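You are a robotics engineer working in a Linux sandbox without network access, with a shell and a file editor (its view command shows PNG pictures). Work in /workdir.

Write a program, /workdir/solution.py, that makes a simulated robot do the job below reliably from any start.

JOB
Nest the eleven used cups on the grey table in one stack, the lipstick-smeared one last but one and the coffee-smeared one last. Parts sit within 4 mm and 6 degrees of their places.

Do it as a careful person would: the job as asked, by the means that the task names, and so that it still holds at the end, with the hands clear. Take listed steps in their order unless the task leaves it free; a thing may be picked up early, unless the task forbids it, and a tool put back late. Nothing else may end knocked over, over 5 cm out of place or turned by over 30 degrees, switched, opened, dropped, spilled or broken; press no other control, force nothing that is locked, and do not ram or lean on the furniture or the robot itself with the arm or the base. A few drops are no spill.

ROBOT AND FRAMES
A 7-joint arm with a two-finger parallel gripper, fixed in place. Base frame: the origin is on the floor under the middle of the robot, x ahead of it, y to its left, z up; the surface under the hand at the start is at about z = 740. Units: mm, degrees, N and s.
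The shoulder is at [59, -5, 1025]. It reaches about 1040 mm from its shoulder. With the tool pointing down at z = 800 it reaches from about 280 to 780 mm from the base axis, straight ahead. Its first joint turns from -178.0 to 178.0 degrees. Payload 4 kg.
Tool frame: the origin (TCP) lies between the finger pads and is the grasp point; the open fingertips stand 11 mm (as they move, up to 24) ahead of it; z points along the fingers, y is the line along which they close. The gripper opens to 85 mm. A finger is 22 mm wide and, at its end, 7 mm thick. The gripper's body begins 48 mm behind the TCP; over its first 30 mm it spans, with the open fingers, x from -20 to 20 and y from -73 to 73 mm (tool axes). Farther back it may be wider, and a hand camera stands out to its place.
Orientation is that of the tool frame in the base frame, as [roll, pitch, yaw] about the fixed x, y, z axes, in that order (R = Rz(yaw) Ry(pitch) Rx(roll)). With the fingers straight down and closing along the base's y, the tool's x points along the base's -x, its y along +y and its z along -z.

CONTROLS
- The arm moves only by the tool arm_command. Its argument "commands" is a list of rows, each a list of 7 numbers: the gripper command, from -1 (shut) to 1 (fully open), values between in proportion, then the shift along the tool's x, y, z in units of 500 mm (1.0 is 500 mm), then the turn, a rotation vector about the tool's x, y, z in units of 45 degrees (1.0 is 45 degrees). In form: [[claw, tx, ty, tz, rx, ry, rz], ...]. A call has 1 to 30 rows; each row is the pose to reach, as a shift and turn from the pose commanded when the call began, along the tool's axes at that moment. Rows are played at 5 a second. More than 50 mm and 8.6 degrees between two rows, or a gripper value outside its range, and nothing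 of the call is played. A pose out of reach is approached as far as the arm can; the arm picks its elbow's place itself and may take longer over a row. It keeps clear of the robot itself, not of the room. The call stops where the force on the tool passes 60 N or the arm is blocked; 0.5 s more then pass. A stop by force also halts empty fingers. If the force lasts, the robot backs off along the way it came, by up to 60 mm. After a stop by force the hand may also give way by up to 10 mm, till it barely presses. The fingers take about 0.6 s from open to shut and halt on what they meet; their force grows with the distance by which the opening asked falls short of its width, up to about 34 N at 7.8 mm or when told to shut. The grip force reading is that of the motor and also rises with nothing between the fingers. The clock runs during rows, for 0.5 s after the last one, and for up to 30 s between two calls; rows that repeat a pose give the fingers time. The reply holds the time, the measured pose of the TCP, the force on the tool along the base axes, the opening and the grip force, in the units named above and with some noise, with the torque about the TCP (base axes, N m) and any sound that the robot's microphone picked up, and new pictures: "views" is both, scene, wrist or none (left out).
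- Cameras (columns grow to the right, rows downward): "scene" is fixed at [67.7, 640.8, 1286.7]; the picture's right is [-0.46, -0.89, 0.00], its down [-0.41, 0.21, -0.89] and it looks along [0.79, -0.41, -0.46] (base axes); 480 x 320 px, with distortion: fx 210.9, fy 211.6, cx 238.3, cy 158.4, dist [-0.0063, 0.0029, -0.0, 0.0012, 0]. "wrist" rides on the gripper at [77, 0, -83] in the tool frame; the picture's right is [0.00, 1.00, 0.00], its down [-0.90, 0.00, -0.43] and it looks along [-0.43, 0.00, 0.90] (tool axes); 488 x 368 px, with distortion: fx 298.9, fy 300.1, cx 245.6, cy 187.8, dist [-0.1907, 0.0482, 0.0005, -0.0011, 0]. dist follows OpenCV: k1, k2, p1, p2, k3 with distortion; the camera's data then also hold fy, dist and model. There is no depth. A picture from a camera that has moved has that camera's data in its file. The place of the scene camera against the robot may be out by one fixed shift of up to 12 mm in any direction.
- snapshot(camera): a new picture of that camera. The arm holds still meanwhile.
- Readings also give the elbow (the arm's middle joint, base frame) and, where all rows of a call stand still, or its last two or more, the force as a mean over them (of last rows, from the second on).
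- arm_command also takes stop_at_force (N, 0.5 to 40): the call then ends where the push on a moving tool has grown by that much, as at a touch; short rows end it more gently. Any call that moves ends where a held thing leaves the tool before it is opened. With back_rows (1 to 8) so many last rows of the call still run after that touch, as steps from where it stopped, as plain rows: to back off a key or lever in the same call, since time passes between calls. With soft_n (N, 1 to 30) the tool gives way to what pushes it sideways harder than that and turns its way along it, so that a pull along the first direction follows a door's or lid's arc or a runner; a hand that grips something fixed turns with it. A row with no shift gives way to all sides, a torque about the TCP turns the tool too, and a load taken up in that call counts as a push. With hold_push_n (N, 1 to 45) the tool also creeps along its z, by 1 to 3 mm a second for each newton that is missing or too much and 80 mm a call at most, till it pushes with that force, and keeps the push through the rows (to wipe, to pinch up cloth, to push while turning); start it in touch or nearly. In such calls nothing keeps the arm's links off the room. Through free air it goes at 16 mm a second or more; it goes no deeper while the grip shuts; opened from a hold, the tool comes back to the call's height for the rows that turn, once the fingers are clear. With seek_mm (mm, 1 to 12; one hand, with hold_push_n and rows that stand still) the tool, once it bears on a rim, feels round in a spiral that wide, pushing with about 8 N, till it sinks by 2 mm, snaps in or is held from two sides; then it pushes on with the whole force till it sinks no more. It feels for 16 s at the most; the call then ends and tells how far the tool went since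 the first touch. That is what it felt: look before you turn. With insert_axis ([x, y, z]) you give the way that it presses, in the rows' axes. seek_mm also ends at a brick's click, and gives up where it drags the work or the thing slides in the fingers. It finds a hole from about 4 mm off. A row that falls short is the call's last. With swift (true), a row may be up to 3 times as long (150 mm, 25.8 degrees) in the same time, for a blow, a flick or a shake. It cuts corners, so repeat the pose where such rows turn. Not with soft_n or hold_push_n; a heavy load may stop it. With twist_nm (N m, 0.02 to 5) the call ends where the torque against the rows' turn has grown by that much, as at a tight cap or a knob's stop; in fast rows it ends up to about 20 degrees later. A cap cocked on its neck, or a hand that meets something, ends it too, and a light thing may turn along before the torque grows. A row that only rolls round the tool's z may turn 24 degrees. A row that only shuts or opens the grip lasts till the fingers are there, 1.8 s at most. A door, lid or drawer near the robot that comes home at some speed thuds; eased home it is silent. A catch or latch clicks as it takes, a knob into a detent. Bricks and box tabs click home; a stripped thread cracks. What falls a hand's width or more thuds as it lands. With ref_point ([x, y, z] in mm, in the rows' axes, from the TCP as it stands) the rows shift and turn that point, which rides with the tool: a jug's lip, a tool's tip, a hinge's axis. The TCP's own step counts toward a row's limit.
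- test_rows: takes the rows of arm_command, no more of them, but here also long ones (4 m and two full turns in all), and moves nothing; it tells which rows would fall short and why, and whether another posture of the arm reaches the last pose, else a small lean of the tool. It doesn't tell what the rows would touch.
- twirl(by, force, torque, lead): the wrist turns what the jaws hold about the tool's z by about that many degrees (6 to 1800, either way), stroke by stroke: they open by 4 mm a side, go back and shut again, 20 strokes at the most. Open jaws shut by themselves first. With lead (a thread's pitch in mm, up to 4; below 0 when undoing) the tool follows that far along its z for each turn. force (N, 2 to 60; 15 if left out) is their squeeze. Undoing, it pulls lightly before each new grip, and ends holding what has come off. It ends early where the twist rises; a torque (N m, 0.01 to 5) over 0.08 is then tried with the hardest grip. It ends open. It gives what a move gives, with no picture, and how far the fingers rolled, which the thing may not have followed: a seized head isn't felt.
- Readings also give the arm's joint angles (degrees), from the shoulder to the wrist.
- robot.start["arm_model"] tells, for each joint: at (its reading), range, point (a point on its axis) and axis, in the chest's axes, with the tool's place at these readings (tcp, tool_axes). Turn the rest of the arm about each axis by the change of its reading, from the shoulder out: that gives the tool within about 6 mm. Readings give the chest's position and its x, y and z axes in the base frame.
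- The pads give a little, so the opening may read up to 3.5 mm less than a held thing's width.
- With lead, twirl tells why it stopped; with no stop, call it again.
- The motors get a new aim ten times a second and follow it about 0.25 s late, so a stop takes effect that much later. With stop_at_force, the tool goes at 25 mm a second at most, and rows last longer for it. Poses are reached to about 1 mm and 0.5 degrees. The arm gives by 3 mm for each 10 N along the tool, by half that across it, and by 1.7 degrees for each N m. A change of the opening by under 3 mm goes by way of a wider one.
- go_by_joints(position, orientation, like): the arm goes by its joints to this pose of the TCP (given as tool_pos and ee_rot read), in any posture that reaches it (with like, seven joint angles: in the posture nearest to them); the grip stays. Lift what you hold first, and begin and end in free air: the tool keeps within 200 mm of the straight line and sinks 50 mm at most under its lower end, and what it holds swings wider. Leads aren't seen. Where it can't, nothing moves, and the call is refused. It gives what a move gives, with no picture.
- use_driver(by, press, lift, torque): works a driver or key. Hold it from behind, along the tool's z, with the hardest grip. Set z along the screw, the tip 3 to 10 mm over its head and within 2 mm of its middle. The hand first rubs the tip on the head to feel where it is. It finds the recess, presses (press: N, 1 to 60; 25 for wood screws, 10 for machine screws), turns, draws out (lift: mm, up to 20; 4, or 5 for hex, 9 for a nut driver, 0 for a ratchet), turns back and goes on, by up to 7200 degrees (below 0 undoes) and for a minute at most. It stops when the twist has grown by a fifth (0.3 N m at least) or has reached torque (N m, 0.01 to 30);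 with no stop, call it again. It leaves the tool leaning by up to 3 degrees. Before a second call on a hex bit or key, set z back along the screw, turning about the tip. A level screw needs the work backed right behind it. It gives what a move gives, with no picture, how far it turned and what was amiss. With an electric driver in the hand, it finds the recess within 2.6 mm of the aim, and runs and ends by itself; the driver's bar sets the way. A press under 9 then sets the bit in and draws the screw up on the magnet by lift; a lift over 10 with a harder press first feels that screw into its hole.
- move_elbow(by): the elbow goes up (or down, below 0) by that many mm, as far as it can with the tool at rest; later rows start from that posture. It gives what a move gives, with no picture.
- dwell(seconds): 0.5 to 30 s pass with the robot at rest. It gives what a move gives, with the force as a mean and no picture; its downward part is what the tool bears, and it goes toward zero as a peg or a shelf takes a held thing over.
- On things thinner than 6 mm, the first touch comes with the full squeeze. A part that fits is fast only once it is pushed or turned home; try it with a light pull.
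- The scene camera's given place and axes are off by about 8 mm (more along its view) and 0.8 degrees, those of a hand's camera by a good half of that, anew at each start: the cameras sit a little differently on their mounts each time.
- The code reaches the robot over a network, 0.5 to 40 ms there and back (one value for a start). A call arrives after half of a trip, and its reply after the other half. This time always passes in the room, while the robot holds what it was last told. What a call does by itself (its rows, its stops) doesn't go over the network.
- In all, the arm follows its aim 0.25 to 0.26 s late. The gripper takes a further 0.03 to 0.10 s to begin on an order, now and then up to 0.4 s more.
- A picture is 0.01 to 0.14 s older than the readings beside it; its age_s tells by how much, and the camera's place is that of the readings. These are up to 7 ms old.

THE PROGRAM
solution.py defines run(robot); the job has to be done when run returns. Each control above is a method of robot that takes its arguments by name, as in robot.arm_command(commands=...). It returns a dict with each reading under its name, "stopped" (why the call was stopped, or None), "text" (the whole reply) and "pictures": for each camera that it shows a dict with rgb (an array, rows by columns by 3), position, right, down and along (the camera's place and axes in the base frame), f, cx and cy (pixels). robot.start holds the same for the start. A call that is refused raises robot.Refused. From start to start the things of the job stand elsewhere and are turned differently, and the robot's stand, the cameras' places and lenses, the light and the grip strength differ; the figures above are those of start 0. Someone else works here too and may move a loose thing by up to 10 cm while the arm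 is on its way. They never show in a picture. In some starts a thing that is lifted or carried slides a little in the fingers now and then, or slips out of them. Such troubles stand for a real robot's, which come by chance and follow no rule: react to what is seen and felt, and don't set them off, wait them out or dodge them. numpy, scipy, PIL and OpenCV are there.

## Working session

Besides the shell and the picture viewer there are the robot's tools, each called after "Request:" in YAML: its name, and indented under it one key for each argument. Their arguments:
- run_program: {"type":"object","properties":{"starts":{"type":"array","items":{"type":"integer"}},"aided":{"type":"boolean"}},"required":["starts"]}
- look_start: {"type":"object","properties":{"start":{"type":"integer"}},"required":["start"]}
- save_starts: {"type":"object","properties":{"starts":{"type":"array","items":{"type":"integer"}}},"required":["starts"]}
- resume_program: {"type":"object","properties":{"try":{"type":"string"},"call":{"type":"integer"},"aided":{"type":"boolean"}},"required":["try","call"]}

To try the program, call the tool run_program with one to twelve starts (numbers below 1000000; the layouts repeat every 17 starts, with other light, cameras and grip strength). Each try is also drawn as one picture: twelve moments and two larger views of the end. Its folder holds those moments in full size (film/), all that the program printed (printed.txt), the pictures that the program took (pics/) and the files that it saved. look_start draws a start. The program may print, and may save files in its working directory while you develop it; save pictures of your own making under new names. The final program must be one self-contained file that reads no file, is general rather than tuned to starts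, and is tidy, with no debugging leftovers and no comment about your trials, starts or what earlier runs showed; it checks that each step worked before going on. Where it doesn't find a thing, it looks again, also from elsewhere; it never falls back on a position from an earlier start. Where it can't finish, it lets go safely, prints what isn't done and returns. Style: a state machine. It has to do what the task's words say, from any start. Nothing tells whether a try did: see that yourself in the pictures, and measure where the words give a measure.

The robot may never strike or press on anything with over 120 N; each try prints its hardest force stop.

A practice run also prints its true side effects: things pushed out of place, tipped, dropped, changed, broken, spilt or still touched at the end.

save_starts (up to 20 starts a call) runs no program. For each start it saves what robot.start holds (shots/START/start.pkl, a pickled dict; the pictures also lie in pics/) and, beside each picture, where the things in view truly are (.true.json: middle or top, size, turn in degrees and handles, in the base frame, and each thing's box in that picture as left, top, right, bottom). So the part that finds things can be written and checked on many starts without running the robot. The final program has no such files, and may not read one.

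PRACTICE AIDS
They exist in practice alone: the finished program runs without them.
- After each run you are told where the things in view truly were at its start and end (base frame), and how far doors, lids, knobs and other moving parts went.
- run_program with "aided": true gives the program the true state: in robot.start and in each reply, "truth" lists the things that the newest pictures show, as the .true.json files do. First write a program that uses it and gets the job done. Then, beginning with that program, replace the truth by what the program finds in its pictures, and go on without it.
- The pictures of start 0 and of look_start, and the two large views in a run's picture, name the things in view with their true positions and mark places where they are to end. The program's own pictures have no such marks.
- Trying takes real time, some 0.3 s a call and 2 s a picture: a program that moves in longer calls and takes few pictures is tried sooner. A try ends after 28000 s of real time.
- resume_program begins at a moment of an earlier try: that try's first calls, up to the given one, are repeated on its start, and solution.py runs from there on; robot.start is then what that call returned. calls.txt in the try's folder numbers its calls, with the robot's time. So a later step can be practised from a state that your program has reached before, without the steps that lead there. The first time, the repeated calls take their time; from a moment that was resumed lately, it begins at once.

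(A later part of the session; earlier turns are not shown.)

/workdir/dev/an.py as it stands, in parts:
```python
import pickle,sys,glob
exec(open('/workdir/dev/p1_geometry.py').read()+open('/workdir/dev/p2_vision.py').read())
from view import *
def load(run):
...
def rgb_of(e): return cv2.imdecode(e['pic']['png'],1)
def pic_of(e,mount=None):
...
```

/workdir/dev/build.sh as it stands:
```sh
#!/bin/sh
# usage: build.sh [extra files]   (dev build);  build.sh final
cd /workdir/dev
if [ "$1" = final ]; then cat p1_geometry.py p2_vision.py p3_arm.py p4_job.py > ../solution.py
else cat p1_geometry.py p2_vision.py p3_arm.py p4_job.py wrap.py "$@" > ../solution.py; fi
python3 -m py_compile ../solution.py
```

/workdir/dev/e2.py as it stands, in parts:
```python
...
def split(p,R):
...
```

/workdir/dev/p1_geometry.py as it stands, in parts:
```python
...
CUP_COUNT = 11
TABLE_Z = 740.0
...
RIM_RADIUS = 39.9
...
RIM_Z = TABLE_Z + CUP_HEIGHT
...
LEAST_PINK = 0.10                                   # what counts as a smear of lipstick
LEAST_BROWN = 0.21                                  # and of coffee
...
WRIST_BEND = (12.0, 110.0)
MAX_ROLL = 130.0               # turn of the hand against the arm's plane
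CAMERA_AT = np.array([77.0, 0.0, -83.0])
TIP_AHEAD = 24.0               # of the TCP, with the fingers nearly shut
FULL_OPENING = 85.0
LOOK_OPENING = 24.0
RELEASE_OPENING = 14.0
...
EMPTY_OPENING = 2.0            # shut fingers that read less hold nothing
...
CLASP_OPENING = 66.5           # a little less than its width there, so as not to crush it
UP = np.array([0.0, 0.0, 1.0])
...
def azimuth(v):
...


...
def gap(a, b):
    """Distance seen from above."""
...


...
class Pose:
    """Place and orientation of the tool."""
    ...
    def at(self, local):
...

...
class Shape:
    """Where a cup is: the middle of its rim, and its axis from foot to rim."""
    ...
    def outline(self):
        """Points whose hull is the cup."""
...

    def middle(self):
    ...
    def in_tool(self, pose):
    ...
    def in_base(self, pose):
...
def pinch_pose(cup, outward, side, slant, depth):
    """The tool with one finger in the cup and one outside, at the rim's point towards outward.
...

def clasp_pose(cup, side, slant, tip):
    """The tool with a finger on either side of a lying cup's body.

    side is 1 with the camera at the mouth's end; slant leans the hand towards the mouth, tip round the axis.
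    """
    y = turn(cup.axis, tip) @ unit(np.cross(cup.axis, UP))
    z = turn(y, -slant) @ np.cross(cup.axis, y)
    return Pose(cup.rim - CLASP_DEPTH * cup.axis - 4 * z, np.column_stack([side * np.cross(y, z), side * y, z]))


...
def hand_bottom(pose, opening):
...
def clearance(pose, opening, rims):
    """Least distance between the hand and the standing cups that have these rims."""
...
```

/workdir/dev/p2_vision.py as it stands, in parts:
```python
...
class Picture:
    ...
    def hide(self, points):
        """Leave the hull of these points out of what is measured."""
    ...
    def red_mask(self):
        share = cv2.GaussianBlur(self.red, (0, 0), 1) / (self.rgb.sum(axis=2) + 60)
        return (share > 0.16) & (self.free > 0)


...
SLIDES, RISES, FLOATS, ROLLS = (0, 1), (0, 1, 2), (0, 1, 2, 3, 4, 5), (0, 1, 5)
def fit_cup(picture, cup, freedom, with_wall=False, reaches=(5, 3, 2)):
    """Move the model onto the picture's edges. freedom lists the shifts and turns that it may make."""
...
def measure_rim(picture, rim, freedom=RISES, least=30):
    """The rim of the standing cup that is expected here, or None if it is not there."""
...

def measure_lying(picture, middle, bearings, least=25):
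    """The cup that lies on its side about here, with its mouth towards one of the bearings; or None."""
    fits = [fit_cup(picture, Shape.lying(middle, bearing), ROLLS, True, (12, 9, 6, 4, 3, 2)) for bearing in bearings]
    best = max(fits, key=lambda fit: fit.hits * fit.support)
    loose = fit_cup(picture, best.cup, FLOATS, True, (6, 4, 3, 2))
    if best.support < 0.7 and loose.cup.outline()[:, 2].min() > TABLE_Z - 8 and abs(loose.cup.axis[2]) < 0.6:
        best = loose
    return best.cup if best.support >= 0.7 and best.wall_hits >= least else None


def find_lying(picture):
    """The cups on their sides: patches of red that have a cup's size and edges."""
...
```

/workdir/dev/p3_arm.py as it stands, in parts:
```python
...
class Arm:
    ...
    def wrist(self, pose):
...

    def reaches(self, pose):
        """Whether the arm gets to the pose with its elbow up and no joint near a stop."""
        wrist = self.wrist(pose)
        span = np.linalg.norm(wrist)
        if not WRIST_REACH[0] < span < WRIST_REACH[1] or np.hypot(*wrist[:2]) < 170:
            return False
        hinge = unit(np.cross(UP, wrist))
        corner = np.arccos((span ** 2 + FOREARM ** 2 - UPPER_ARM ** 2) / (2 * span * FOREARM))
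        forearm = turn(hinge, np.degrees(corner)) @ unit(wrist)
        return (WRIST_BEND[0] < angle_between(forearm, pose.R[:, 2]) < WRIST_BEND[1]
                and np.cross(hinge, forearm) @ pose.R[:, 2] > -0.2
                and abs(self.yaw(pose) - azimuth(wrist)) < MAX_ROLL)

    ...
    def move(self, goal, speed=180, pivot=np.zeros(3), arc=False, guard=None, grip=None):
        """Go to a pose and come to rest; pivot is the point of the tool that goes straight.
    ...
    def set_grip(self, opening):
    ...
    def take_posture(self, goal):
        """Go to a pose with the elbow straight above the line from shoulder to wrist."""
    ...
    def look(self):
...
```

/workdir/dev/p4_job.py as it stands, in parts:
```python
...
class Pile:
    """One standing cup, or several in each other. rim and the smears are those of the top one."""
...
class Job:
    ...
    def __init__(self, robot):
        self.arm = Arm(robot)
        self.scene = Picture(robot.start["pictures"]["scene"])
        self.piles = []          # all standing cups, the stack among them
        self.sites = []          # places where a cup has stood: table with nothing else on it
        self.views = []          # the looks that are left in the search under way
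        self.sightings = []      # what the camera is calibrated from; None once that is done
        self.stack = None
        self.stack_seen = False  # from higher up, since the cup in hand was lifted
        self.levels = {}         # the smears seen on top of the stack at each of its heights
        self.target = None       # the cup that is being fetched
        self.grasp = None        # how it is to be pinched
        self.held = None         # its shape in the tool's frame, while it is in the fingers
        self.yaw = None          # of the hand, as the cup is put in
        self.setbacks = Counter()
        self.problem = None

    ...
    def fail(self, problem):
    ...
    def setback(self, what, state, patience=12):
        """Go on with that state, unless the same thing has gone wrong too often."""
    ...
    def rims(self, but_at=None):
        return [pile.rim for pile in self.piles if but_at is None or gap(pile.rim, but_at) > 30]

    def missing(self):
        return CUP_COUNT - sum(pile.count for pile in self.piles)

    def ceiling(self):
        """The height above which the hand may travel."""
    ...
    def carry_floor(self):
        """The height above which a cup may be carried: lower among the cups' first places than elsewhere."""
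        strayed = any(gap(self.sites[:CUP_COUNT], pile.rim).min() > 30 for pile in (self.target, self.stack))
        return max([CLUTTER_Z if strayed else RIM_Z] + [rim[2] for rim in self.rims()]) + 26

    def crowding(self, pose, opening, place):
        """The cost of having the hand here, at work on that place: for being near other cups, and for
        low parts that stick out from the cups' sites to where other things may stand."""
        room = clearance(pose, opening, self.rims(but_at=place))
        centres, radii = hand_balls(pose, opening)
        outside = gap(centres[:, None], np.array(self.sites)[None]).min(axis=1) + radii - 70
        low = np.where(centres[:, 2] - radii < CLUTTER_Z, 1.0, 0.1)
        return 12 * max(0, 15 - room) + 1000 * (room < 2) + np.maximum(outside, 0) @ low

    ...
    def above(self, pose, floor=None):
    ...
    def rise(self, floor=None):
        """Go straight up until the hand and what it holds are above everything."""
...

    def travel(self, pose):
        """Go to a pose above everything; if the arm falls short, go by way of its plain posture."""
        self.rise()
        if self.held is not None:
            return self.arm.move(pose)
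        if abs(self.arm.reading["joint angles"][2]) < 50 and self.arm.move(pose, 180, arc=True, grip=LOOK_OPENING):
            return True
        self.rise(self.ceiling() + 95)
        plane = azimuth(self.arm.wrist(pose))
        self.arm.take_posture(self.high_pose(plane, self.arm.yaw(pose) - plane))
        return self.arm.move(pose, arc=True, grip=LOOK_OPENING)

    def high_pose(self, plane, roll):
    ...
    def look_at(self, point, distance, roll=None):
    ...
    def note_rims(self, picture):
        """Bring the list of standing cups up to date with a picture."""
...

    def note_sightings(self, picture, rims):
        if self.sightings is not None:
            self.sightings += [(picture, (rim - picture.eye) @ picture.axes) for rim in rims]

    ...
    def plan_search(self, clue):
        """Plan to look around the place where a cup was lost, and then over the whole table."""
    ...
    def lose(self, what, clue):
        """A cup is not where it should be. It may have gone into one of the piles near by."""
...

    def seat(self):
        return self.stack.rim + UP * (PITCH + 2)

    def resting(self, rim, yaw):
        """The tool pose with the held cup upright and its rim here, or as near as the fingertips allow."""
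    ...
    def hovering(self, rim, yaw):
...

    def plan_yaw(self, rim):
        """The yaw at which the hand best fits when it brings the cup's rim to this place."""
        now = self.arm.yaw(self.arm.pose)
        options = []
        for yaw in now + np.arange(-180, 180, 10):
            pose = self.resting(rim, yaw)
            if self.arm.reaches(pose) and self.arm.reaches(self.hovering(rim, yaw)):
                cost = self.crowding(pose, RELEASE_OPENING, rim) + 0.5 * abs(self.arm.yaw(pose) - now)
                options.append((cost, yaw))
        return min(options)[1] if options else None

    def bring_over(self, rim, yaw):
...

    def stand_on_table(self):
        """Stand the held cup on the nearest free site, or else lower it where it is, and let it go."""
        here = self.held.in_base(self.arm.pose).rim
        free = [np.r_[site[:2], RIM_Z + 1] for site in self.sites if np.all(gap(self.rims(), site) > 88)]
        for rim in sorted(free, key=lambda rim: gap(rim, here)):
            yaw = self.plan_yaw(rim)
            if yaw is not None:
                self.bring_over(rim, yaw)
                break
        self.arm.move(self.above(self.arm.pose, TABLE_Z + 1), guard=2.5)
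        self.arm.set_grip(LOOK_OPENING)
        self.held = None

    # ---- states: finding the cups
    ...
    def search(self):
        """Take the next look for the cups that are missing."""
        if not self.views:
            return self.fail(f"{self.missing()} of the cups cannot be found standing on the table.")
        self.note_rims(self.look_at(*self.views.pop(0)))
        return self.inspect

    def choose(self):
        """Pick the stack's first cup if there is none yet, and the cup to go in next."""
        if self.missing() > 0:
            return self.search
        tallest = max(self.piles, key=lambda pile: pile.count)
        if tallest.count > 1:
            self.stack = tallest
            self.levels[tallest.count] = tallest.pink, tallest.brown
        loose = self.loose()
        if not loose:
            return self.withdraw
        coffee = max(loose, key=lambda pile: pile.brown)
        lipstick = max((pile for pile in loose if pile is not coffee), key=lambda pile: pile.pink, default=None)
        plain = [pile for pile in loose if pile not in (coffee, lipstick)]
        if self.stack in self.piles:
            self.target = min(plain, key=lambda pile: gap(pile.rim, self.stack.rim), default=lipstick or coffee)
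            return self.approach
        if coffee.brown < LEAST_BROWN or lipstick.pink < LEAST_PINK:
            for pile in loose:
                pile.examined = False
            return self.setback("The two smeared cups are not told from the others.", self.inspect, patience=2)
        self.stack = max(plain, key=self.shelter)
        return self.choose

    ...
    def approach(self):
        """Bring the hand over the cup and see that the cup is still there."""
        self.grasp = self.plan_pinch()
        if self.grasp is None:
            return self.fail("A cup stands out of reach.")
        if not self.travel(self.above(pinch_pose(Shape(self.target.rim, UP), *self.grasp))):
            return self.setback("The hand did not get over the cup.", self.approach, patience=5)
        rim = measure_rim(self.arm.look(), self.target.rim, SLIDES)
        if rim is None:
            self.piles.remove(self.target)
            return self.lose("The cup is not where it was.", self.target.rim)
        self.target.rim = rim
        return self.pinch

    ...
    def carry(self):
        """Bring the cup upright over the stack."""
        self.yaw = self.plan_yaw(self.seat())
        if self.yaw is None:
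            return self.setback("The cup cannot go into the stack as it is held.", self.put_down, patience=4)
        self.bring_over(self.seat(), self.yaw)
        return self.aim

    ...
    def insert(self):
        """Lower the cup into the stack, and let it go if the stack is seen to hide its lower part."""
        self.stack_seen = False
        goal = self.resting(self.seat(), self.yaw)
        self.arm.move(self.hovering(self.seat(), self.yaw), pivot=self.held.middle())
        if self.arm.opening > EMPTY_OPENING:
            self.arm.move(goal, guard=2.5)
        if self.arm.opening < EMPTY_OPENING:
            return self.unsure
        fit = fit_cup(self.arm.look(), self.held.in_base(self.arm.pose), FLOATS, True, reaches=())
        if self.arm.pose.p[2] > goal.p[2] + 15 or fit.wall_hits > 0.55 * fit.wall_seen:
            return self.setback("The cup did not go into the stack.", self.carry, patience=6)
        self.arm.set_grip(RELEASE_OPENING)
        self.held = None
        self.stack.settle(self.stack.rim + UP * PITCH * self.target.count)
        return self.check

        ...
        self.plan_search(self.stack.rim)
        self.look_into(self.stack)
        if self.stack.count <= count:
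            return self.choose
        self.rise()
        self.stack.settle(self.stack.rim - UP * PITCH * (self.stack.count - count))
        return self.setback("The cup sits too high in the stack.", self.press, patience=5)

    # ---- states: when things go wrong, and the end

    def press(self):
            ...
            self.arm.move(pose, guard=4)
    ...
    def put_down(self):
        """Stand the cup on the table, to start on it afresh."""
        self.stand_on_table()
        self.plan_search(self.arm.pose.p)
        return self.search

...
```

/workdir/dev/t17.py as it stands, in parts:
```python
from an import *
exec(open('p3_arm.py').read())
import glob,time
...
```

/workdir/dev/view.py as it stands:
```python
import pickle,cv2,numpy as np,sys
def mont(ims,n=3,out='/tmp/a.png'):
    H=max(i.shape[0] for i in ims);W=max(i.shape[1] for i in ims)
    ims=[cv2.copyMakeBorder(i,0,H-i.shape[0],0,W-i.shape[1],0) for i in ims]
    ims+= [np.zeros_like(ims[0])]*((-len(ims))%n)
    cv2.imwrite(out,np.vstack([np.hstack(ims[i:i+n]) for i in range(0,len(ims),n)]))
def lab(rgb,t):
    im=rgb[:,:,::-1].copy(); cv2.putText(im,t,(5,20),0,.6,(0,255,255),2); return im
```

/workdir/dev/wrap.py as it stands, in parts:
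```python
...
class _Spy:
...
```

View /tmp/a.png

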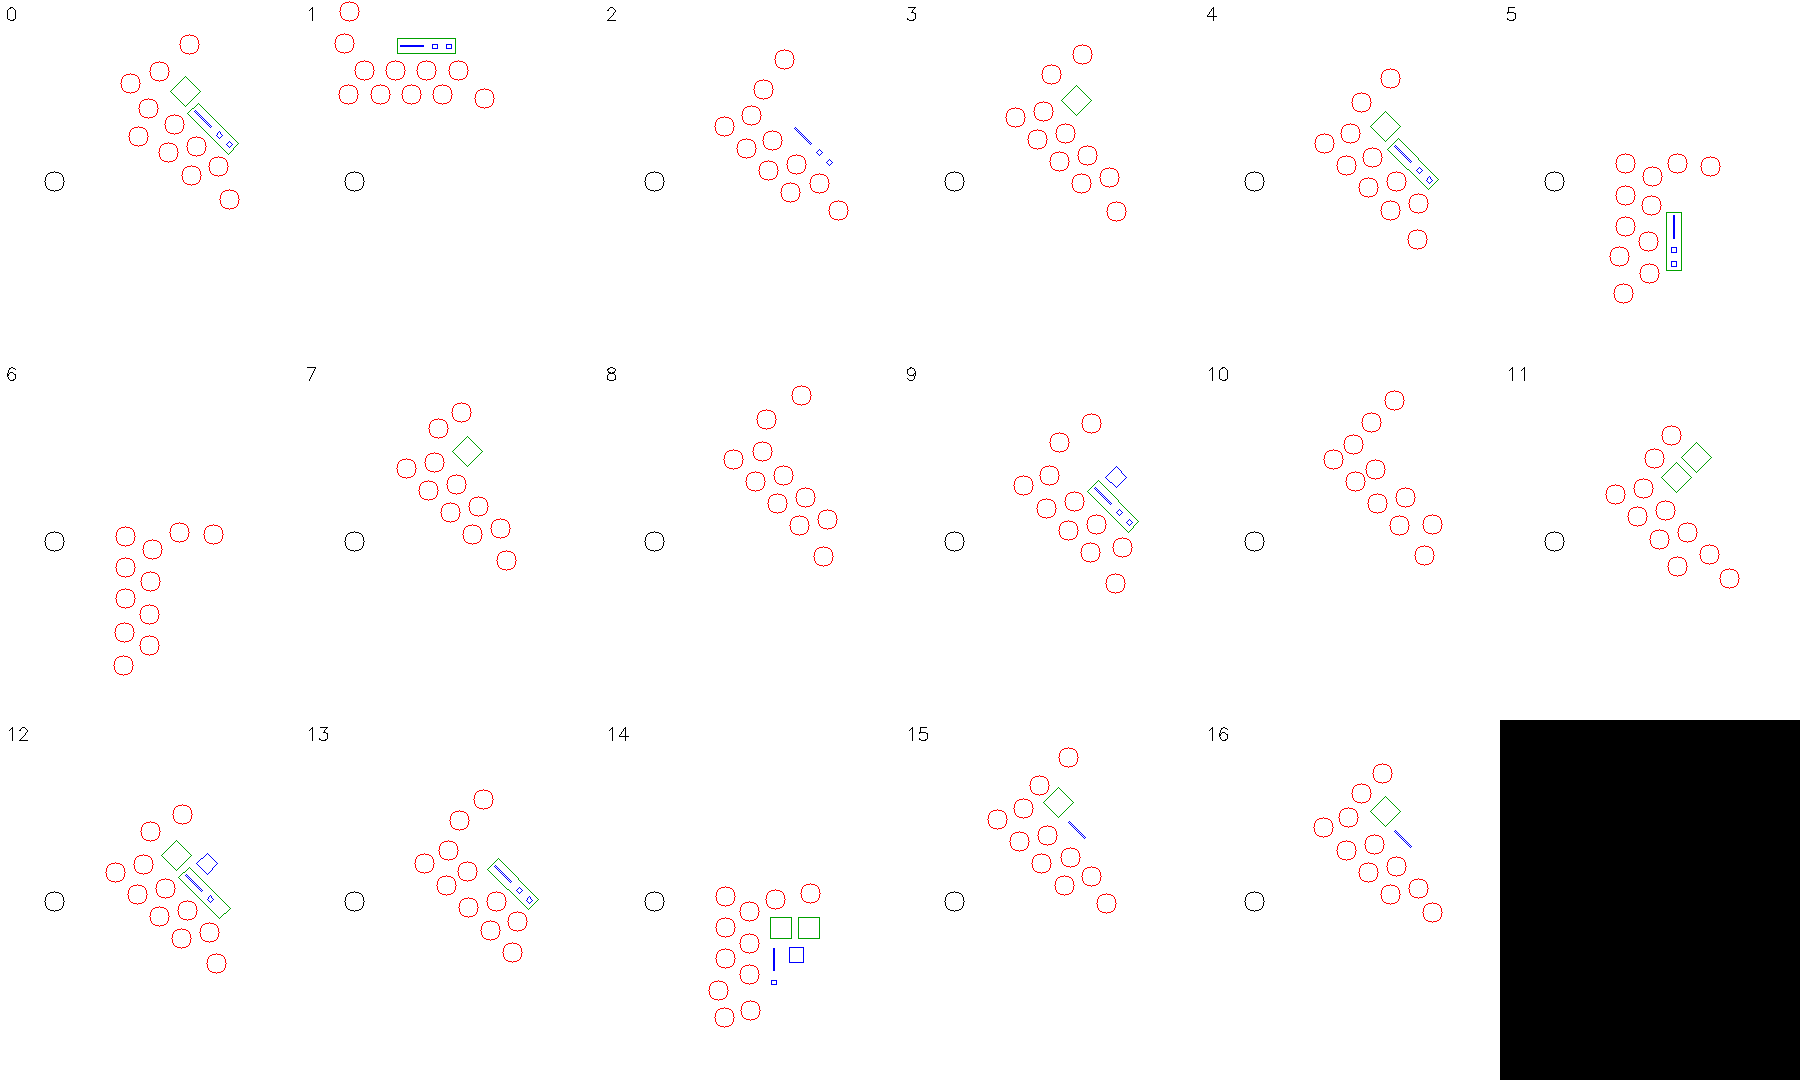

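```bash
cd /workdir/dev; cp p4_job.py p4_job.009.bak; python3 - <<'E'
import re
s=open('p4_job.py').read()
def rep(a,b,n=1):
    global s
    assert s.count(a)==n,(a,s.count(a))
    s=s.replace(a,b)

rep('''        self.sites = []          # places''','''        self.fallen = []         # the cups that lie on their sides
        self.sites = []          # places''')
rep('''        self.grasp = None        # how it is to be pinched''','''        self.grasp = None        # how it is to be taken''')
rep('''        return [pile.rim for pile in self.piles if but_at is None or gap(pile.rim, but_at) > 30]

    def missing(self):
        return CUP_COUNT - sum(pile.count for pile in self.piles)
''','''        """The tops of what stands on the table. A fallen cup counts as two low ones side by side."""
        lying = [cup.middle() + by * cup.axis + UP * RIM_RADIUS for cup in self.fallen for by in (-25, 25)]
        return [pile.rim for pile in self.piles if but_at is None or gap(pile.rim, but_at) > 30] + lying

    def missing(self):
        return CUP_COUNT - sum(pile.count for pile in self.piles) - len(self.fallen)
''')
rep('''        strayed = any(gap(self.sites[:CUP_COUNT], pile.rim).min() > 30 for pile in (self.target, self.stack))
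''','''        strayed = any(pile is None or gap(self.sites[:CUP_COUNT], pile.rim).min() > 30
                      for pile in (self.target, self.stack))
''')
rep('''        room = clearance(pose, opening, self.rims(but_at=place))
''','''        room = min(clearance(pose, opening, self.rims(but_at=place)), hand_bottom(pose, opening) - TABLE_Z)
''')
rep('''    def travel(self, pose):
        """Go to a pose above everything; if the arm falls short, go by way of its plain posture."""
        self.rise()
        if self.held is not None:
            return self.arm.move(pose)
        if abs(self.arm.reading["joint angles"][2]) < 50 and self.arm.move(pose, 180, arc=True, grip=LOOK_OPENING):
            return True
        self.rise(self.ceiling() + 95)
        plane = azimuth(self.arm.wrist(pose))
        self.arm.take_posture(self.high_pose(plane, self.arm.yaw(pose) - plane))
        return self.arm.move(pose, arc=True, grip=LOOK_OPENING)
''','''    def travel(self, pose, grip=LOOK_OPENING):
        """Go to a pose above everything; if the arm falls short, go by way of its plain posture."""
        self.rise()
        if self.held is not None:
            return self.arm.move(pose)
        if abs(self.arm.reading["joint angles"][2]) < 50 and self.arm.move(pose, arc=True, grip=grip):
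            return True
        self.straighten(pose)
        return self.arm.move(pose, arc=True, grip=grip)

    def straighten(self, pose):
        """Take the arm's plain posture, high up, on the way to this pose."""
        self.rise(self.ceiling() + 95)
        plane = azimuth(self.arm.wrist(pose))
        self.arm.take_posture(self.high_pose(plane, np.clip(self.arm.yaw(pose) - plane, -MAX_ROLL, MAX_ROLL)))
''')
rep('''    def note_sightings(self, picture, rims):''','''    def note_fallen(self, picture):
        """Add the cups that a picture shows on their sides."""
        for pile in self.piles:
            picture.hide(np.vstack([Shape(np.r_[pile.rim[:2], z], UP).outline() for z in (RIM_Z, pile.rim[2])]))
        for cup in find_lying(picture):
            self.fallen = [other for other in self.fallen if gap(cup.middle(), other.middle()) > 50] + [cup]

    def note_sightings(self, picture, rims):''')
rep('''    def seat(self):''','''    def plan_clasp(self, cup):
        """The best pose for taking a fallen cup across its body, such that it can then be stood up."""
        options = []
        for slant, tip in product((18, 10, 2), (0, 8, -8, 16, -16, 24, -24, 32, -32)):
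            pose = clasp_pose(cup, slant, tip)
            if self.arm.reaches(pose, FULL_ROLL) and self.arm.reaches(self.above(pose), FULL_ROLL):
                options.append((self.crowding(pose, FULL_OPENING, None) + 2 * abs(tip) - 6 * slant, pose))
        return min(options, key=lambda option: option[0])[1] if options else None

    def seat(self):''')
rep('''    def plan_yaw(self, rim):
        """The yaw at which the hand best fits when it brings the cup's rim to this place."""
        now = self.arm.yaw(self.arm.pose)
        options = []
        for yaw in now + np.arange(-180, 180, 10):
            pose = self.resting(rim, yaw)
            if self.arm.reaches(pose) and self.arm.reaches(self.hovering(rim, yaw)):
                cost = self.crowding(pose, RELEASE_OPENING, rim) + 0.5 * abs(self.arm.yaw(pose) - now)
                options.append((cost, yaw))
        return min(options)[1] if options else None
''','''    def plan_placing(self, rims):
        """Of these places for the held cup's rim, the one where the hand fits best, and its yaw there."""
        start = self.arm.pose
        options = []
        for rim, yaw in product(rims, self.arm.yaw(start) + np.arange(-180, 180, 10)):
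            pose = self.resting(rim, yaw)
            if self.arm.reaches(pose) and self.arm.reaches(self.hovering(rim, yaw)):
                cost = (self.crowding(pose, self.arm.grip + RELEASE_OPENING, rim) + 0.1 * gap(rim, start.p)
                        + 0.5 * abs(self.arm.yaw(pose) - self.arm.yaw(start)))
                options.append((cost, rim, yaw))
        return min(options, key=lambda option: option[0])[1:] if options else (None, None)

    def free_sites(self):
        return [np.r_[site[:2], RIM_Z + 1] for site in self.sites if all(gap(rim, site) > 88 for rim in self.rims())]
''')
rep('''    def stand_on_table(self):
        """Stand the held cup on the nearest free site, or else lower it where it is, and let it go."""
        here = self.held.in_base(self.arm.pose).rim
        free = [np.r_[site[:2], RIM_Z + 1] for site in self.sites if np.all(gap(self.rims(), site) > 88)]
        for rim in sorted(free, key=lambda rim: gap(rim, here)):
            yaw = self.plan_yaw(rim)
            if yaw is not None:
                self.bring_over(rim, yaw)
                break
        self.arm.move(self.above(self.arm.pose, TABLE_Z + 1), guard=2.5)
        self.arm.set_grip(LOOK_OPENING)
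        self.held = None
''','''    def stand_on_table(self):
        """Stand the held cup on a free site, or else lower it where it is; let it go and back off."""
        rim, yaw = self.plan_placing(self.free_sites())
        if rim is not None:
            self.bring_over(rim, yaw)
        self.arm.move(self.above(self.arm.pose, TABLE_Z), guard=2.5)
        self.arm.set_grip(min(self.arm.grip + LOOK_OPENING, FULL_OPENING))
        place = self.held.in_base(self.arm.pose).middle()
        self.held = None
        self.arm.move(Pose(self.arm.pose.at([0, 0, -55]), self.arm.pose.R), guard=4)
        self.straighten(self.arm.pose)
        return place
''')
rep('''            return self.fail(f"{self.missing()} of the cups cannot be found standing on the table.")
        self.note_rims(self.look_at(*self.views.pop(0)))
''','''            return self.fail(f"{self.missing()} of the cups cannot be found on the table.")
        picture = self.look_at(*self.views.pop(0))
        self.note_rims(picture)
        self.note_fallen(picture)
''')
rep('''        if not loose:
            return self.withdraw
        coffee = max(loose, key=lambda pile: pile.brown)
''','''        coffee = max(loose, key=lambda pile: pile.brown, default=None)
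''')
rep('''        if self.stack in self.piles:
            self.target = min(''','''        if self.fallen and not plain:
            return self.reach_for_fallen
        if not loose:
            return self.withdraw
        if self.stack in self.piles:
            self.target = min(''')
rep('''        if coffee.brown < LEAST_BROWN or lipstick.pink < LEAST_PINK:''','''        if not self.fallen and (coffee.brown < LEAST_BROWN or lipstick.pink < LEAST_PINK):''')
rep('''        """Bring the hand over the cup and see that the cup is still there."""''','''        """Bring the fingertips just over the cup's rim and see that the cup is still there."""''')
rep('''        if not self.travel(self.above(pinch_pose(Shape(self.target.rim, UP), *self.grasp))):
            return self.setback("The hand did not get over the cup.", self.approach, patience=5)
        rim = measure_rim(self.arm.look(), self.target.rim, SLIDES)
''','''        pose = pinch_pose(Shape(self.target.rim, UP), *self.grasp)
        if not (self.travel(self.above(pose)) and self.arm.move(self.above(pose, RIM_Z + 10), guard=3)):
            return self.setback("The hand did not get over the cup.", self.approach, patience=5)
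        rim = measure_rim(self.arm.look(), self.target.rim, SLIDES, least=15)
''')
rep('''        self.yaw = self.plan_yaw(self.seat())
''','''        _, self.yaw = self.plan_placing([self.seat()])
''')
rep('''    # ---- states: when things go wrong, and the end
''','''    # ---- states: a cup that has fallen on its side

    def reach_for_fallen(self):
        """Look at the cup from close above, and bring the open hand over it."""
        self.target = None
        known = self.fallen.pop()
        cup = measure_lying(self.look_at(known.middle(), 260, azimuth(known.axis) - azimuth(known.rim - self.arm.shoulder)), known.middle(), [azimuth(known.axis)])
        if cup is None:
            return self.lose("The fallen cup is not where it was.", known.middle())
        self.grasp = self.plan_clasp(cup)
        if self.grasp is None:
            return self.fail("A fallen cup lies out of reach.")
        self.fallen.append(cup)
        if not self.travel(self.above(self.grasp), FULL_OPENING):
            return self.setback("The hand did not get over the fallen cup.", self.reach_for_fallen, patience=3)
        return self.clasp

    def clasp(self):
        """Lower a finger on either side of the cup, and close them lightly."""
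        cup = self.fallen.pop()
        if self.arm.move(self.grasp, guard=3):
            self.arm.look()
            self.arm.set_grip(CLASP_OPENING)
        if not self.arm.holds:
            self.arm.set_grip(FULL_OPENING)
            return self.lose("The fallen cup is not between the fingers.", cup.middle())
        self.held = cup.in_tool(self.arm.pose)
        return self.turn_up

    def turn_up(self):
        """Lift the cup, and take a posture from which it can be stood on the table."""
        self.rise()
        self.arm.look()
        rim, yaw = self.plan_placing(self.free_sites())
        if rim is not None and self.arm.holds:
            self.straighten(self.resting(rim, yaw))
        return self.put_down if self.arm.holds else self.unsure

    # ---- states: when things go wrong, and the end
''')
rep('''        if self.arm.opening > EMPTY_OPENING:
            return self.setback("The cup is not made out''','''        if self.arm.holds:
            return self.setback("The cup is not made out''')
rep('''        self.stand_on_table()
        self.plan_search(self.arm.pose.p)
''','''        self.plan_search(self.stand_on_table())
''')
open('p4_job.py','w').write(s)

s=open('p1_geometry.py').read()
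rep('''MAX_ROLL = 130.0               # turn of the hand against the arm's plane
''','''MAX_ROLL = 130.0               # turn of the hand against the arm's plane
FULL_ROLL = 172.0              # the same, where there is no other way
''')
rep('''def clasp_pose(cup, side, slant, tip):
    """The tool with a finger on either side of a lying cup's body.

    side is 1 with the camera at the mouth's end; slant leans the hand towards the mouth, tip round the axis.
    """''','''def clasp_pose(cup, slant, tip):
    """The tool with a finger on either side of a lying cup's body, and the camera at the mouth's end.

    slant leans the hand towards the mouth; tip turns it round the cup's axis.
    """''')
rep('np.column_stack([side * np.cross(y, z), side * y, z]))','np.column_stack([np.cross(y, z), y, z]))')
open('p1_geometry.py','w').write(s)

s=open('p3_arm.py').read()
rep('def reaches(self, pose):','def reaches(self, pose, roll=MAX_ROLL):')
rep('azimuth(wrist)) < MAX_ROLL)','azimuth(wrist)) < roll)')
open('p3_arm.py','w').write(s)
E
cat > t18.py <<'E'
from an import *
import time
log,tr=load('009_start19')
for e in log:
    if 'pic' in e and e['n']>168:
        p=pic_of(e)
        for t in e['truth']:
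            if 'cup' in t['name'] and t['tilt']<20 and t['size'][2]==108: p.hide(Shape(np.r_[t['centre'][:2],t['foot_top_z'][1]],UP).outline())
        fits=[fit_cup(p,Shape.lying(np.array([674,-49,774.]),b),ROLLS,True,(12,9,6,4,3,2)) for b in (148,328)]
        L=find_lying(p)
        print(e['n'],[(c.middle().round(1),round(azimuth(c.axis))) for c in L],[(f.rim_hits,f.rim_seen,f.wall_hits,f.wall_seen) for f in fits], int(p.red_mask().sum()))
E
python3 t18.py | sed 's/np.int64//g'
```

```text
170 [(array([674.4, -49.3, 774. ]), 148)] [((26), (28), (55), (60)), ((6), (60), (24), (60))] 4021
172 [(array([674.4, -49.8, 774. ]), 148)] [((27), (28), (56), (60)), ((4), (60), (23), (60))] 2748
175 [(array([674.9, -49.9, 774. ]), 148)] [((27), (28), (55), (57)), ((5), (60), (24), (57))] 2580
177 [(array([674.5, -49.4, 774. ]), 148)] [((27), (28), (57), (60)), ((6), (60), (23), (57))] 3552
179 [] [(0, (0), 0, (0)), (0, (0), 0, (0))] 1116
181 [] [((24), (60), (54), (60)), ((0), (29), (21), (60))] 1671
183 [] [(0, (0), 0, (0)), (0, (0), 0, (0))] 209
185 [] [((14), (24), (23), (34)), ((19), (39), (9), (31))] 1196
188 [] [(0, (0), 0, (0)), (0, (0), 0, (0))] 0
```

```bash
cd /workdir/dev; python3 - <<'E'
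s=open('p4_job.py').read()
def rep(a,b,n=1):
    global s
    assert s.count(a)==n,(a,s.count(a))
    s=s.replace(a,b)
rep('self.look_at(known.middle(), 260, azimuth(known.axis) - azimuth(known.rim - self.arm.shoulder)), known','self.look_at(known.middle(), 280), known')
open('p4_job.py','w').write(s)
s=open('p2_vision.py').read()
rep('''    fits = [fit_cup(picture, Shape.lying(middle, bearing), ROLLS, True, (12, 9, 6, 4, 3, 2)) for bearing in bearings]
    best = max(fits, key=lambda fit: fit.hits * fit.support)
    loose = fit_cup(picture, best.cup, FLOATS, True, (6, 4, 3, 2))
    if best.support < 0.7 and loose.cup.outline()[:, 2].min() > TABLE_Z - 8 and abs(loose.cup.axis[2]) < 0.6:
        best = loose
    return best.cup if best.support >= 0.7 and best.wall_hits >= least else None
''','''    fits = [fit_cup(picture, Shape.lying(middle, bearing), ROLLS, True, (12, 9, 6, 4, 3, 2)) for bearing in bearings]
    flat = max(fits, key=lambda fit: fit.wall_hits)
    propped = fit_cup(picture, flat.cup, FLOATS, True, (6, 4, 3, 2))
    for fit in (flat, propped):
        if (fit.wall_hits >= max(least, 0.75 * fit.wall_seen) and abs(fit.cup.axis[2]) < 0.6
                and fit.cup.outline()[:, 2].min() > TABLE_Z - 8):
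            return fit.cup
    return None
''')
rep("def measure_lying(picture, middle, bearings, least=25):","def measure_lying(picture, middle, bearings):")
rep("max(least, 0.75 * fit.wall_seen)","max(30, 0.75 * fit.wall_seen)")
rep("(share > 0.16)","(share > 0.12)")
open('p2_vision.py','w').write(s)
E
python3 t18.py | sed 's/np.int64//g'
cat > t19.py <<'E'
from an import *
import time
from multiprocessing import Pool
def f(run):
    log,tr=load(run); out=[]; n=0
    for e in log:
        if 'pic' in e and e['state'] in('survey','search') :
            p=pic_of(e); n+=1
            L=find_lying(p)
            if L: out.append((e['n'],[(c.middle().round(1),round(azimuth(c.axis))) for c in L]))
    return run,n,out
with Pool(4) as P:
    for r in P.imap(f,[r.split('/')[-1] for r in sorted(glob.glob('/workdir/runs/00[89]*'))]): print(r)
E
time python3 t19.py
```

```text
170 [(array([674.4, -49.3, 774. ]), 148)] [((26), (28), (55), (60)), ((6), (60), (24), (60))] 4677
172 [(array([674.4, -49.8, 774. ]), 148)] [((27), (28), (56), (60)), ((4), (60), (23), (60))] 3052
175 [(array([675. , -49.9, 774. ]), 148)] [((27), (28), (55), (57)), ((5), (60), (24), (57))] 3029
177 [(array([674.6, -49.4, 774. ]), 148)] [((27), (28), (57), (60)), ((6), (60), (23), (57))] 4228
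179 [] [(0, (0), 0, (0)), (0, (0), 0, (0))] 1356
181 [(array([674.3, -49.4, 774. ]), 148)] [((24), (60), (54), (60)), ((0), (29), (21), (60))] 1903
183 [] [(0, (0), 0, (0)), (0, (0), 0, (0))] 844
185 [] [((14), (24), (23), (34)), ((19), (39), (9), (31))] 1314
188 [] [(0, (0), 0, (0)), (0, (0), 0, (0))] 0
('008_start10', 4, [])
('008_start11', 3, [])
('008_start13', 4, [])
('008_start14', 5, [])
('008_start15', 5, [])
('008_start16', 4, [])
('008_start8', 3, [])
('009_start17', 3, [])
('009_start18', 3, [])
('009_start19', 14, [(170, [(array([674.4, -49.3, 774. ]), 148)]), (172, [(array([674.4, -49.8, 774. ]), 148)]), (175, [(array([675. , -49.9, 774. ]), 148)]), (177, [(array([674.6, -49.4, 774. ]), 148)]), (181, [(array([674.3, -49.4, 774. ]), 148)])])
('009_start20', 5, [])
('009_start21', 4, [])
('009_start22', 5, [])
('009_start23', 8, [])
('009_start24', 6, [])
('009_start25', 3, [])
('009_start26', 3, [])
('009_start27', 16, [])
('009_start28', 3, [])
real	0m12.770s
user	0m24.410s
sys	0m0.591s
```

```bash
cd /workdir/dev; python3 - <<'E'
from an import *
log,tr=load('009_start19')
for t in tr:
    if 155<t[0]<172: print(t[0],t[1],[(p[0].round().tolist(),p[1],p[4]) for p in t[2]])
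first=[t for t in tr if t[1]=='choose'][0]
t=[t for t in tr if t[0]>=168][0]
print(t[0],t[1])
open('h_resume19.py','w').write(f'''
def _first(job):
    job.arm.mount=np.array({log[-1]['mount'].tolist()}); job.sightings=None
    job.arm.grip=0
    job.sites=[np.array(s) for s in {[p[0].tolist() for p in first[2]]}]
    for rim,count,pink,brown,st in {[(p[0].tolist(),int(p[1]),float(p[2]),float(p[3]),p[4]) for p in t[2]]}:
        job.piles.append(Pile(np.array(rim),count,pink,brown,True))
        if st: job.stack=job.piles[-1]
    job.plan_search(np.array([640,0,800.]))
    return job.search
''')
E
sed -n 165,172p ../runs/009_start19/calls.txt; grep -n "robot.start" p3_arm.py p4_job.py; cat h_resume19.py
```

```text
156 unsure [([529.0, 159.0, 848.0], 1, False), ([446.0, 257.0, 898.0], 8, True), ([625.0, 65.0, 848.0], 1, False)]
156 search [([529.0, 159.0, 848.0], 1, False), ([446.0, 257.0, 898.0], 8, True), ([625.0, 65.0, 848.0], 1, False)]
158 inspect [([529.0, 159.0, 848.0], 1, False), ([446.0, 257.0, 898.0], 8, True), ([625.0, 65.0, 848.0], 1, False), ([766.0, -110.0, 847.0], 1, False)]
160 choose [([529.0, 159.0, 848.0], 1, False), ([446.0, 257.0, 898.0], 8, True), ([625.0, 65.0, 848.0], 1, False), ([766.0, -110.0, 848.0], 1, False)]
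160 approach [([529.0, 159.0, 848.0], 1, False), ([446.0, 257.0, 898.0], 8, True), ([625.0, 65.0, 848.0], 1, False), ([766.0, -110.0, 848.0], 1, False)]
162 pinch [([529.0, 159.0, 848.0], 1, False), ([446.0, 257.0, 898.0], 8, True), ([625.0, 65.0, 848.0], 1, False), ([767.0, -110.0, 848.0], 1, False)]
165 lift [([529.0, 159.0, 848.0], 1, False), ([446.0, 257.0, 898.0], 8, True), ([625.0, 65.0, 848.0], 1, False)]
167 carry [([529.0, 159.0, 848.0], 1, False), ([446.0, 257.0, 898.0], 8, True), ([625.0, 65.0, 848.0], 1, False)]
168 aim [([529.0, 159.0, 848.0], 1, False), ([446.0, 257.0, 898.0], 8, True), ([625.0, 65.0, 848.0], 1, False)]
168 unsure [([529.0, 159.0, 848.0], 1, False), ([446.0, 257.0, 898.0], 8, True), ([625.0, 65.0, 848.0], 1, False)]
168 search [([529.0, 159.0, 848.0], 1, False), ([446.0, 257.0, 898.0], 8, True), ([625.0, 65.0, 848.0], 1, False)]
170 inspect [([529.0, 159.0, 848.0], 1, False), ([446.0, 257.0, 898.0], 8, True), ([625.0, 65.0, 848.0], 1, False)]
170 choose [([529.0, 159.0, 848.0], 1, False), ([446.0, 257.0, 898.0], 8, True), ([625.0, 65.0, 848.0], 1, False)]
170 search [([529.0, 159.0, 848.0], 1, False), ([446.0, 257.0, 898.0], 8, True), ([625.0, 65.0, 848.0], 1, False)]
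168 aim
165 287.2 s arm_command
166 290.8 s arm_command
167 290.8 s snapshot
168 292.7 s arm_command
169 294.5 s arm_command
170 294.5 s snapshot
171 297.1 s arm_command
172 297.1 s snapshot
p3_arm.py:8:        self.reading = robot.start
p3_arm.py:11:        points = robot.start["arm_model"]["point"]
p3_arm.py:12:        self.shoulder = np.array(robot.start["chest position"]) + [points[0][0], points[0][1], points[1][2]]
p4_job.py:23:        self.scene = Picture(robot.start["pictures"]["scene"])

def _first(job):
    job.arm.mount=np.array([1.684494472601387, 6.2518275035360436, -12.367980104060447, 0.23775623596093642, 0.1581802350912669, -0.26314440692817165]); job.sightings=None
    job.arm.grip=0
    job.sites=[np.array(s) for s in [[512.9081127688937, 39.51554669378841, 847.8], [424.584994228909, 127.76794521426865, 847.8], [529.3261778443409, 159.37648853407487, 847.8], [336.6860125878174, 216.28944032869742, 847.8], [445.7433033177556, 257.34542216710753, 847.8], [792.0758499596697, -119.04612360939328, 847.8], [601.4101015290597, -48.43361186655013, 847.8], [715.5625458258661, -12.117637248634441, 847.8], [625.2359773340072, 64.68154432971745, 847.8], [493.36851589245805, 363.43577604459756, 847.8], [576.6821045131317, 481.60481073886143, 847.8]]]
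    for rim,count,pink,brown,st in [([529.3261778443409, 159.37648853407487, 847.8], 1, 0.03842383995652199, 0.42833423614501953, False), ([445.73755173626387, 257.4159942520503, 897.5], 8, 0.0059842877089977264, 0.08126163482666016, True), ([625.2359773340072, 64.68154432971745, 847.8], 1, 0.18564315140247345, 0.08661890029907227, False)]:
        job.piles.append(Pile(np.array(rim),count,pink,brown,True))
        if st: job.stack=job.piles[-1]
    job.plan_search(np.array([640,0,800.]))
    return job.search
```

```bash
cd /workdir/dev; python3 - <<'E'
import pickle
s=pickle.load(open('/workdir/shots/2/start.pkl','rb'))
print(s['arm_model']['point'],s['chest position'])
open('h_resume19.py','a').write(f'''
_old_init=_Spy.__init__
def _init(s,r):
    _old_init(s,r); s.start=dict(r.start)
    s.start.setdefault('arm_model',dict(point={[list(map(float,p)) for p in s['arm_model']['point']]}))
    if 'scene' not in (s.start.get('pictures') or {{}}): s.start['pictures']=r.snapshot(camera='scene')['pictures']
_Spy.__init__=_init
''')
E
./build.sh h_resume19.py
```

```text
[[60.0, 0.0, -128.4], [56.3, 3.9, 0.0], [150.0, 100.0, 162.2], [252.5, 193.7, 320.3], [377.8, 30.4, 353.8], [439.4, -53.7, 372.9], [439.8, -53.6, 205.4]] [0.0, 0.2, 1024.8]
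```

Request:
resume_program:
  try: "009_start19"
  call: 168
  aided: true

```text
start 19: the program ran to its end; ended at 393 s after 58 calls; force stops 0; side effects: none; picture: runs/010_start19/film.png
truly, at the start (base frame, mm): white-banded paper cup middle [446.0, 258.0, 794.0], turned 40.0 degrees; white-banded paper cup middle [425.0, 128.0, 794.0], turned 90.0 degrees; white-banded paper cup middle [792.0, -120.0, 794.0], turned 119.0 degrees; white-banded paper cup middle [513.0, 39.0, 794.0], turned 180.0 degrees; white-banded paper cup middle [493.0, 363.0, 794.0], turned -128.0 degrees; white-banded paper cup middle [602.0, -49.0, 794.0], turned -90.0 degrees; white-banded paper cup middle [716.0, -12.0, 794.0], turned -44.0 degrees; white-banded paper cup middle [337.0, 216.0, 794.0], turned 0.0 degrees; white-banded paper cup middle [577.0, 481.0, 794.0], turned 47.0 degrees; lipstick-smeared banded cup middle [626.0, 64.0, 794.0], turned -15.0 degrees; coffee-smeared banded cup middle [530.0, 159.0, 794.0], turned -20.0 degrees; red dripper lid middle [581.0, 284.0, 757.0], turned 135.0 degrees; menu sign middle [653.0, 175.0, 776.0], turned 135.0 degrees; square post middle [718.0, 109.0, 815.0], turned 135.0 degrees; coffee glass middle [704.0, 251.0, 781.0], turned 135.0 degrees; parts holder middle [693.0, 134.0, 752.0], turned 135.0 degrees
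truly, at the end (base frame, mm): white-banded paper cup middle [446.0, 257.0, 794.0], turned 40.0 degrees; white-banded paper cup middle [446.0, 257.0, 815.0], turned 87.0 degrees; white-banded paper cup middle [447.0, 257.0, 851.0], turned 141.0 degrees; white-banded paper cup middle [446.0, 257.0, 822.0], turned 179.0 degrees; white-banded paper cup middle [446.0, 257.0, 801.0], turned -126.0 degrees; white-banded paper cup middle [446.0, 257.0, 836.0], turned -90.0 degrees; white-banded paper cup middle [447.0, 257.0, 844.0], turned -46.0 degrees; white-banded paper cup middle [446.0, 257.0, 808.0], turned -4.0 degrees; white-banded paper cup middle [446.0, 257.0, 829.0], turned 55.0 degrees; lipstick-smeared banded cup middle [446.0, 257.0, 858.0], turned -13.0 degrees; coffee-smeared banded cup middle [446.0, 257.0, 865.0], turned -23.0 degrees; square post middle [718.0, 109.0, 815.0], turned 135.0 degrees; square post middle [757.0, 71.0, 815.0], turned 135.0 degrees
The cups are nested in one stack, the lipstick one last but one and the coffee one last.
```

```bash
cd /workdir/dev; cat > dump.py <<'E'
from an import *
run=sys.argv[1]; a=int(sys.argv[2]); b=int(sys.argv[3]); log,tr=load(run); ims=[]
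for e in log:
    if a<=e['n']<=b:
        r=e['read']
        tl=[(t['centre'],t['tilt']) for t in (e['truth'] or []) if t['tilt']>3]
        print(e['n'],e['state'],e['call'][:4],e['rows'],round(r['clock']),np.round(r['tool_pos']).astype(int),np.round(r['joint angles']).astype(int),r['opening'],r['grip_force'],(r['stopped'] or '')[:40],tl, r.get('sound') or '')
        if 'pic' in e: ims.append(lab(rgb_of(e),f"{e['n']} {e['state']}"))
if ims: mont(ims[:12],4)
E
python3 dump.py 010_start19 1 30
```

```text
1 search arm_ 6 294 [ 599  -44 1049] [ -8  27   3  72 -11  74  58] 24.0 0.0  [] 
2 search snap 0 294 [ 599  -44 1049] [ -8  27   3  72 -11  74  58] 24.0 0.0  [] 
3 inspect arm_ 8 296 [669 -99 951] [-12  41   4  66 -13  67  59] 24.0 0.0  [] 
4 inspect snap 0 296 [669 -99 951] [-12  41   4  66 -13  67  59] 24.0 0.0  [] 
5 approach arm_ 10 299 [714 -25 953] [ 8 54 20 38 -8 88  5] 24.0 0.0  [] 
6 approach arm_ 6 303 [716 -23 886] [ 9 56 19 47 -8 77  4] 24.0 0.0  [] 
7 approach snap 0 303 [716 -23 886] [ 9 56 19 47 -8 77  4] 24.0 0.0  [] 
8 pinch arm_ 5 306 [714 -25 841] [  9  59  21  51 -10  72   4] 24.0 0.1  [] 
9 pinch snap 0 306 [714 -25 841] [  9  59  21  51 -10  72   4] 24.0 0.1  [] 
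10 pinch arm_ 1 307 [715 -25 842] [  9  59  21  51 -10  72   4] 4.8 26.2  [] 
11 lift arm_ 19 311 [ 700  -23 1039] [  7  52  21  26  -8 102   4] 4.8 26.1  [] 
12 lift snap 0 311 [ 700  -23 1039] [  7  52  21  26  -8 102   4] 4.8 26.1  [] 
13 carry arm_ 25 317 [ 445  295 1036] [ 52  29  19  71  -3  86 -35] 4.8 26.1  [] 
14 aim snap 0 317 [ 445  295 1036] [ 52  29  19  71  -3  86 -35] 4.8 26.1  [] 
15 insert arm_ 4 318 [ 447  295 1037] [ 52  29  19  71  -3  86 -35] 4.8 26.1  [] 
16 insert arm_ 7 324 [446 294 926] [ 52  34  19  84  -5  69 -34] 4.8 26.8  [] 
17 insert snap 0 324 [446 294 926] [ 52  34  19  84  -5  69 -34] 4.8 26.8  [] 
18 insert arm_ 1 325 [446 294 926] [ 52  34  19  84  -5  69 -34] 14.0 0.1  [] 
19 check arm_ 5 326 [445 295 954] [ 53  33  19  81  -4  73 -35] 14.0 0.0  [] 
20 check arm_ 6 328 [388 254 972] [ 60  13  20 108   4  50 -39] 23.8 0.0  [] 
21 check snap 0 328 [388 254 972] [ 60  13  20 108   4  50 -39] 23.8 0.0  [] 
22 approach arm_ 15 332 [616  29 952] [ 10  37  22  74 -22  72   0] 23.8 0.1  [] 
23 approach arm_ 6 336 [616  27 885] [  9  41  20  80 -24  62   3] 23.8 0.1  [] 
24 approach snap 0 336 [616  27 885] [  9  41  20  80 -24  62   3] 23.8 0.1  [] 
25 pinch arm_ 5 338 [616  28 842] [  9  44  19  83 -26  56   4] 23.8 0.1  [] 
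26 pinch snap 0 338 [616  28 842] [  9  44  19  83 -26  56   4] 23.8 0.1  [] 
27 pinch arm_ 1 339 [616  28 842] [  9  44  19  83 -26  56   5] 4.5 27.2  [] 
28 lift arm_ 18 343 [ 614   28 1033] [ 10  34  22  65 -21  83  -4] 4.5 26.2  [] 
29 lift snap 0 343 [ 614   28 1033] [ 10  34  22  65 -21  83  -4] 4.5 26.2  [] 
30 carry arm_ 17 348 [ 437  219 1032] [ 41  15  20  93 -12  69 -33] 4.6 26.0  [] 
```

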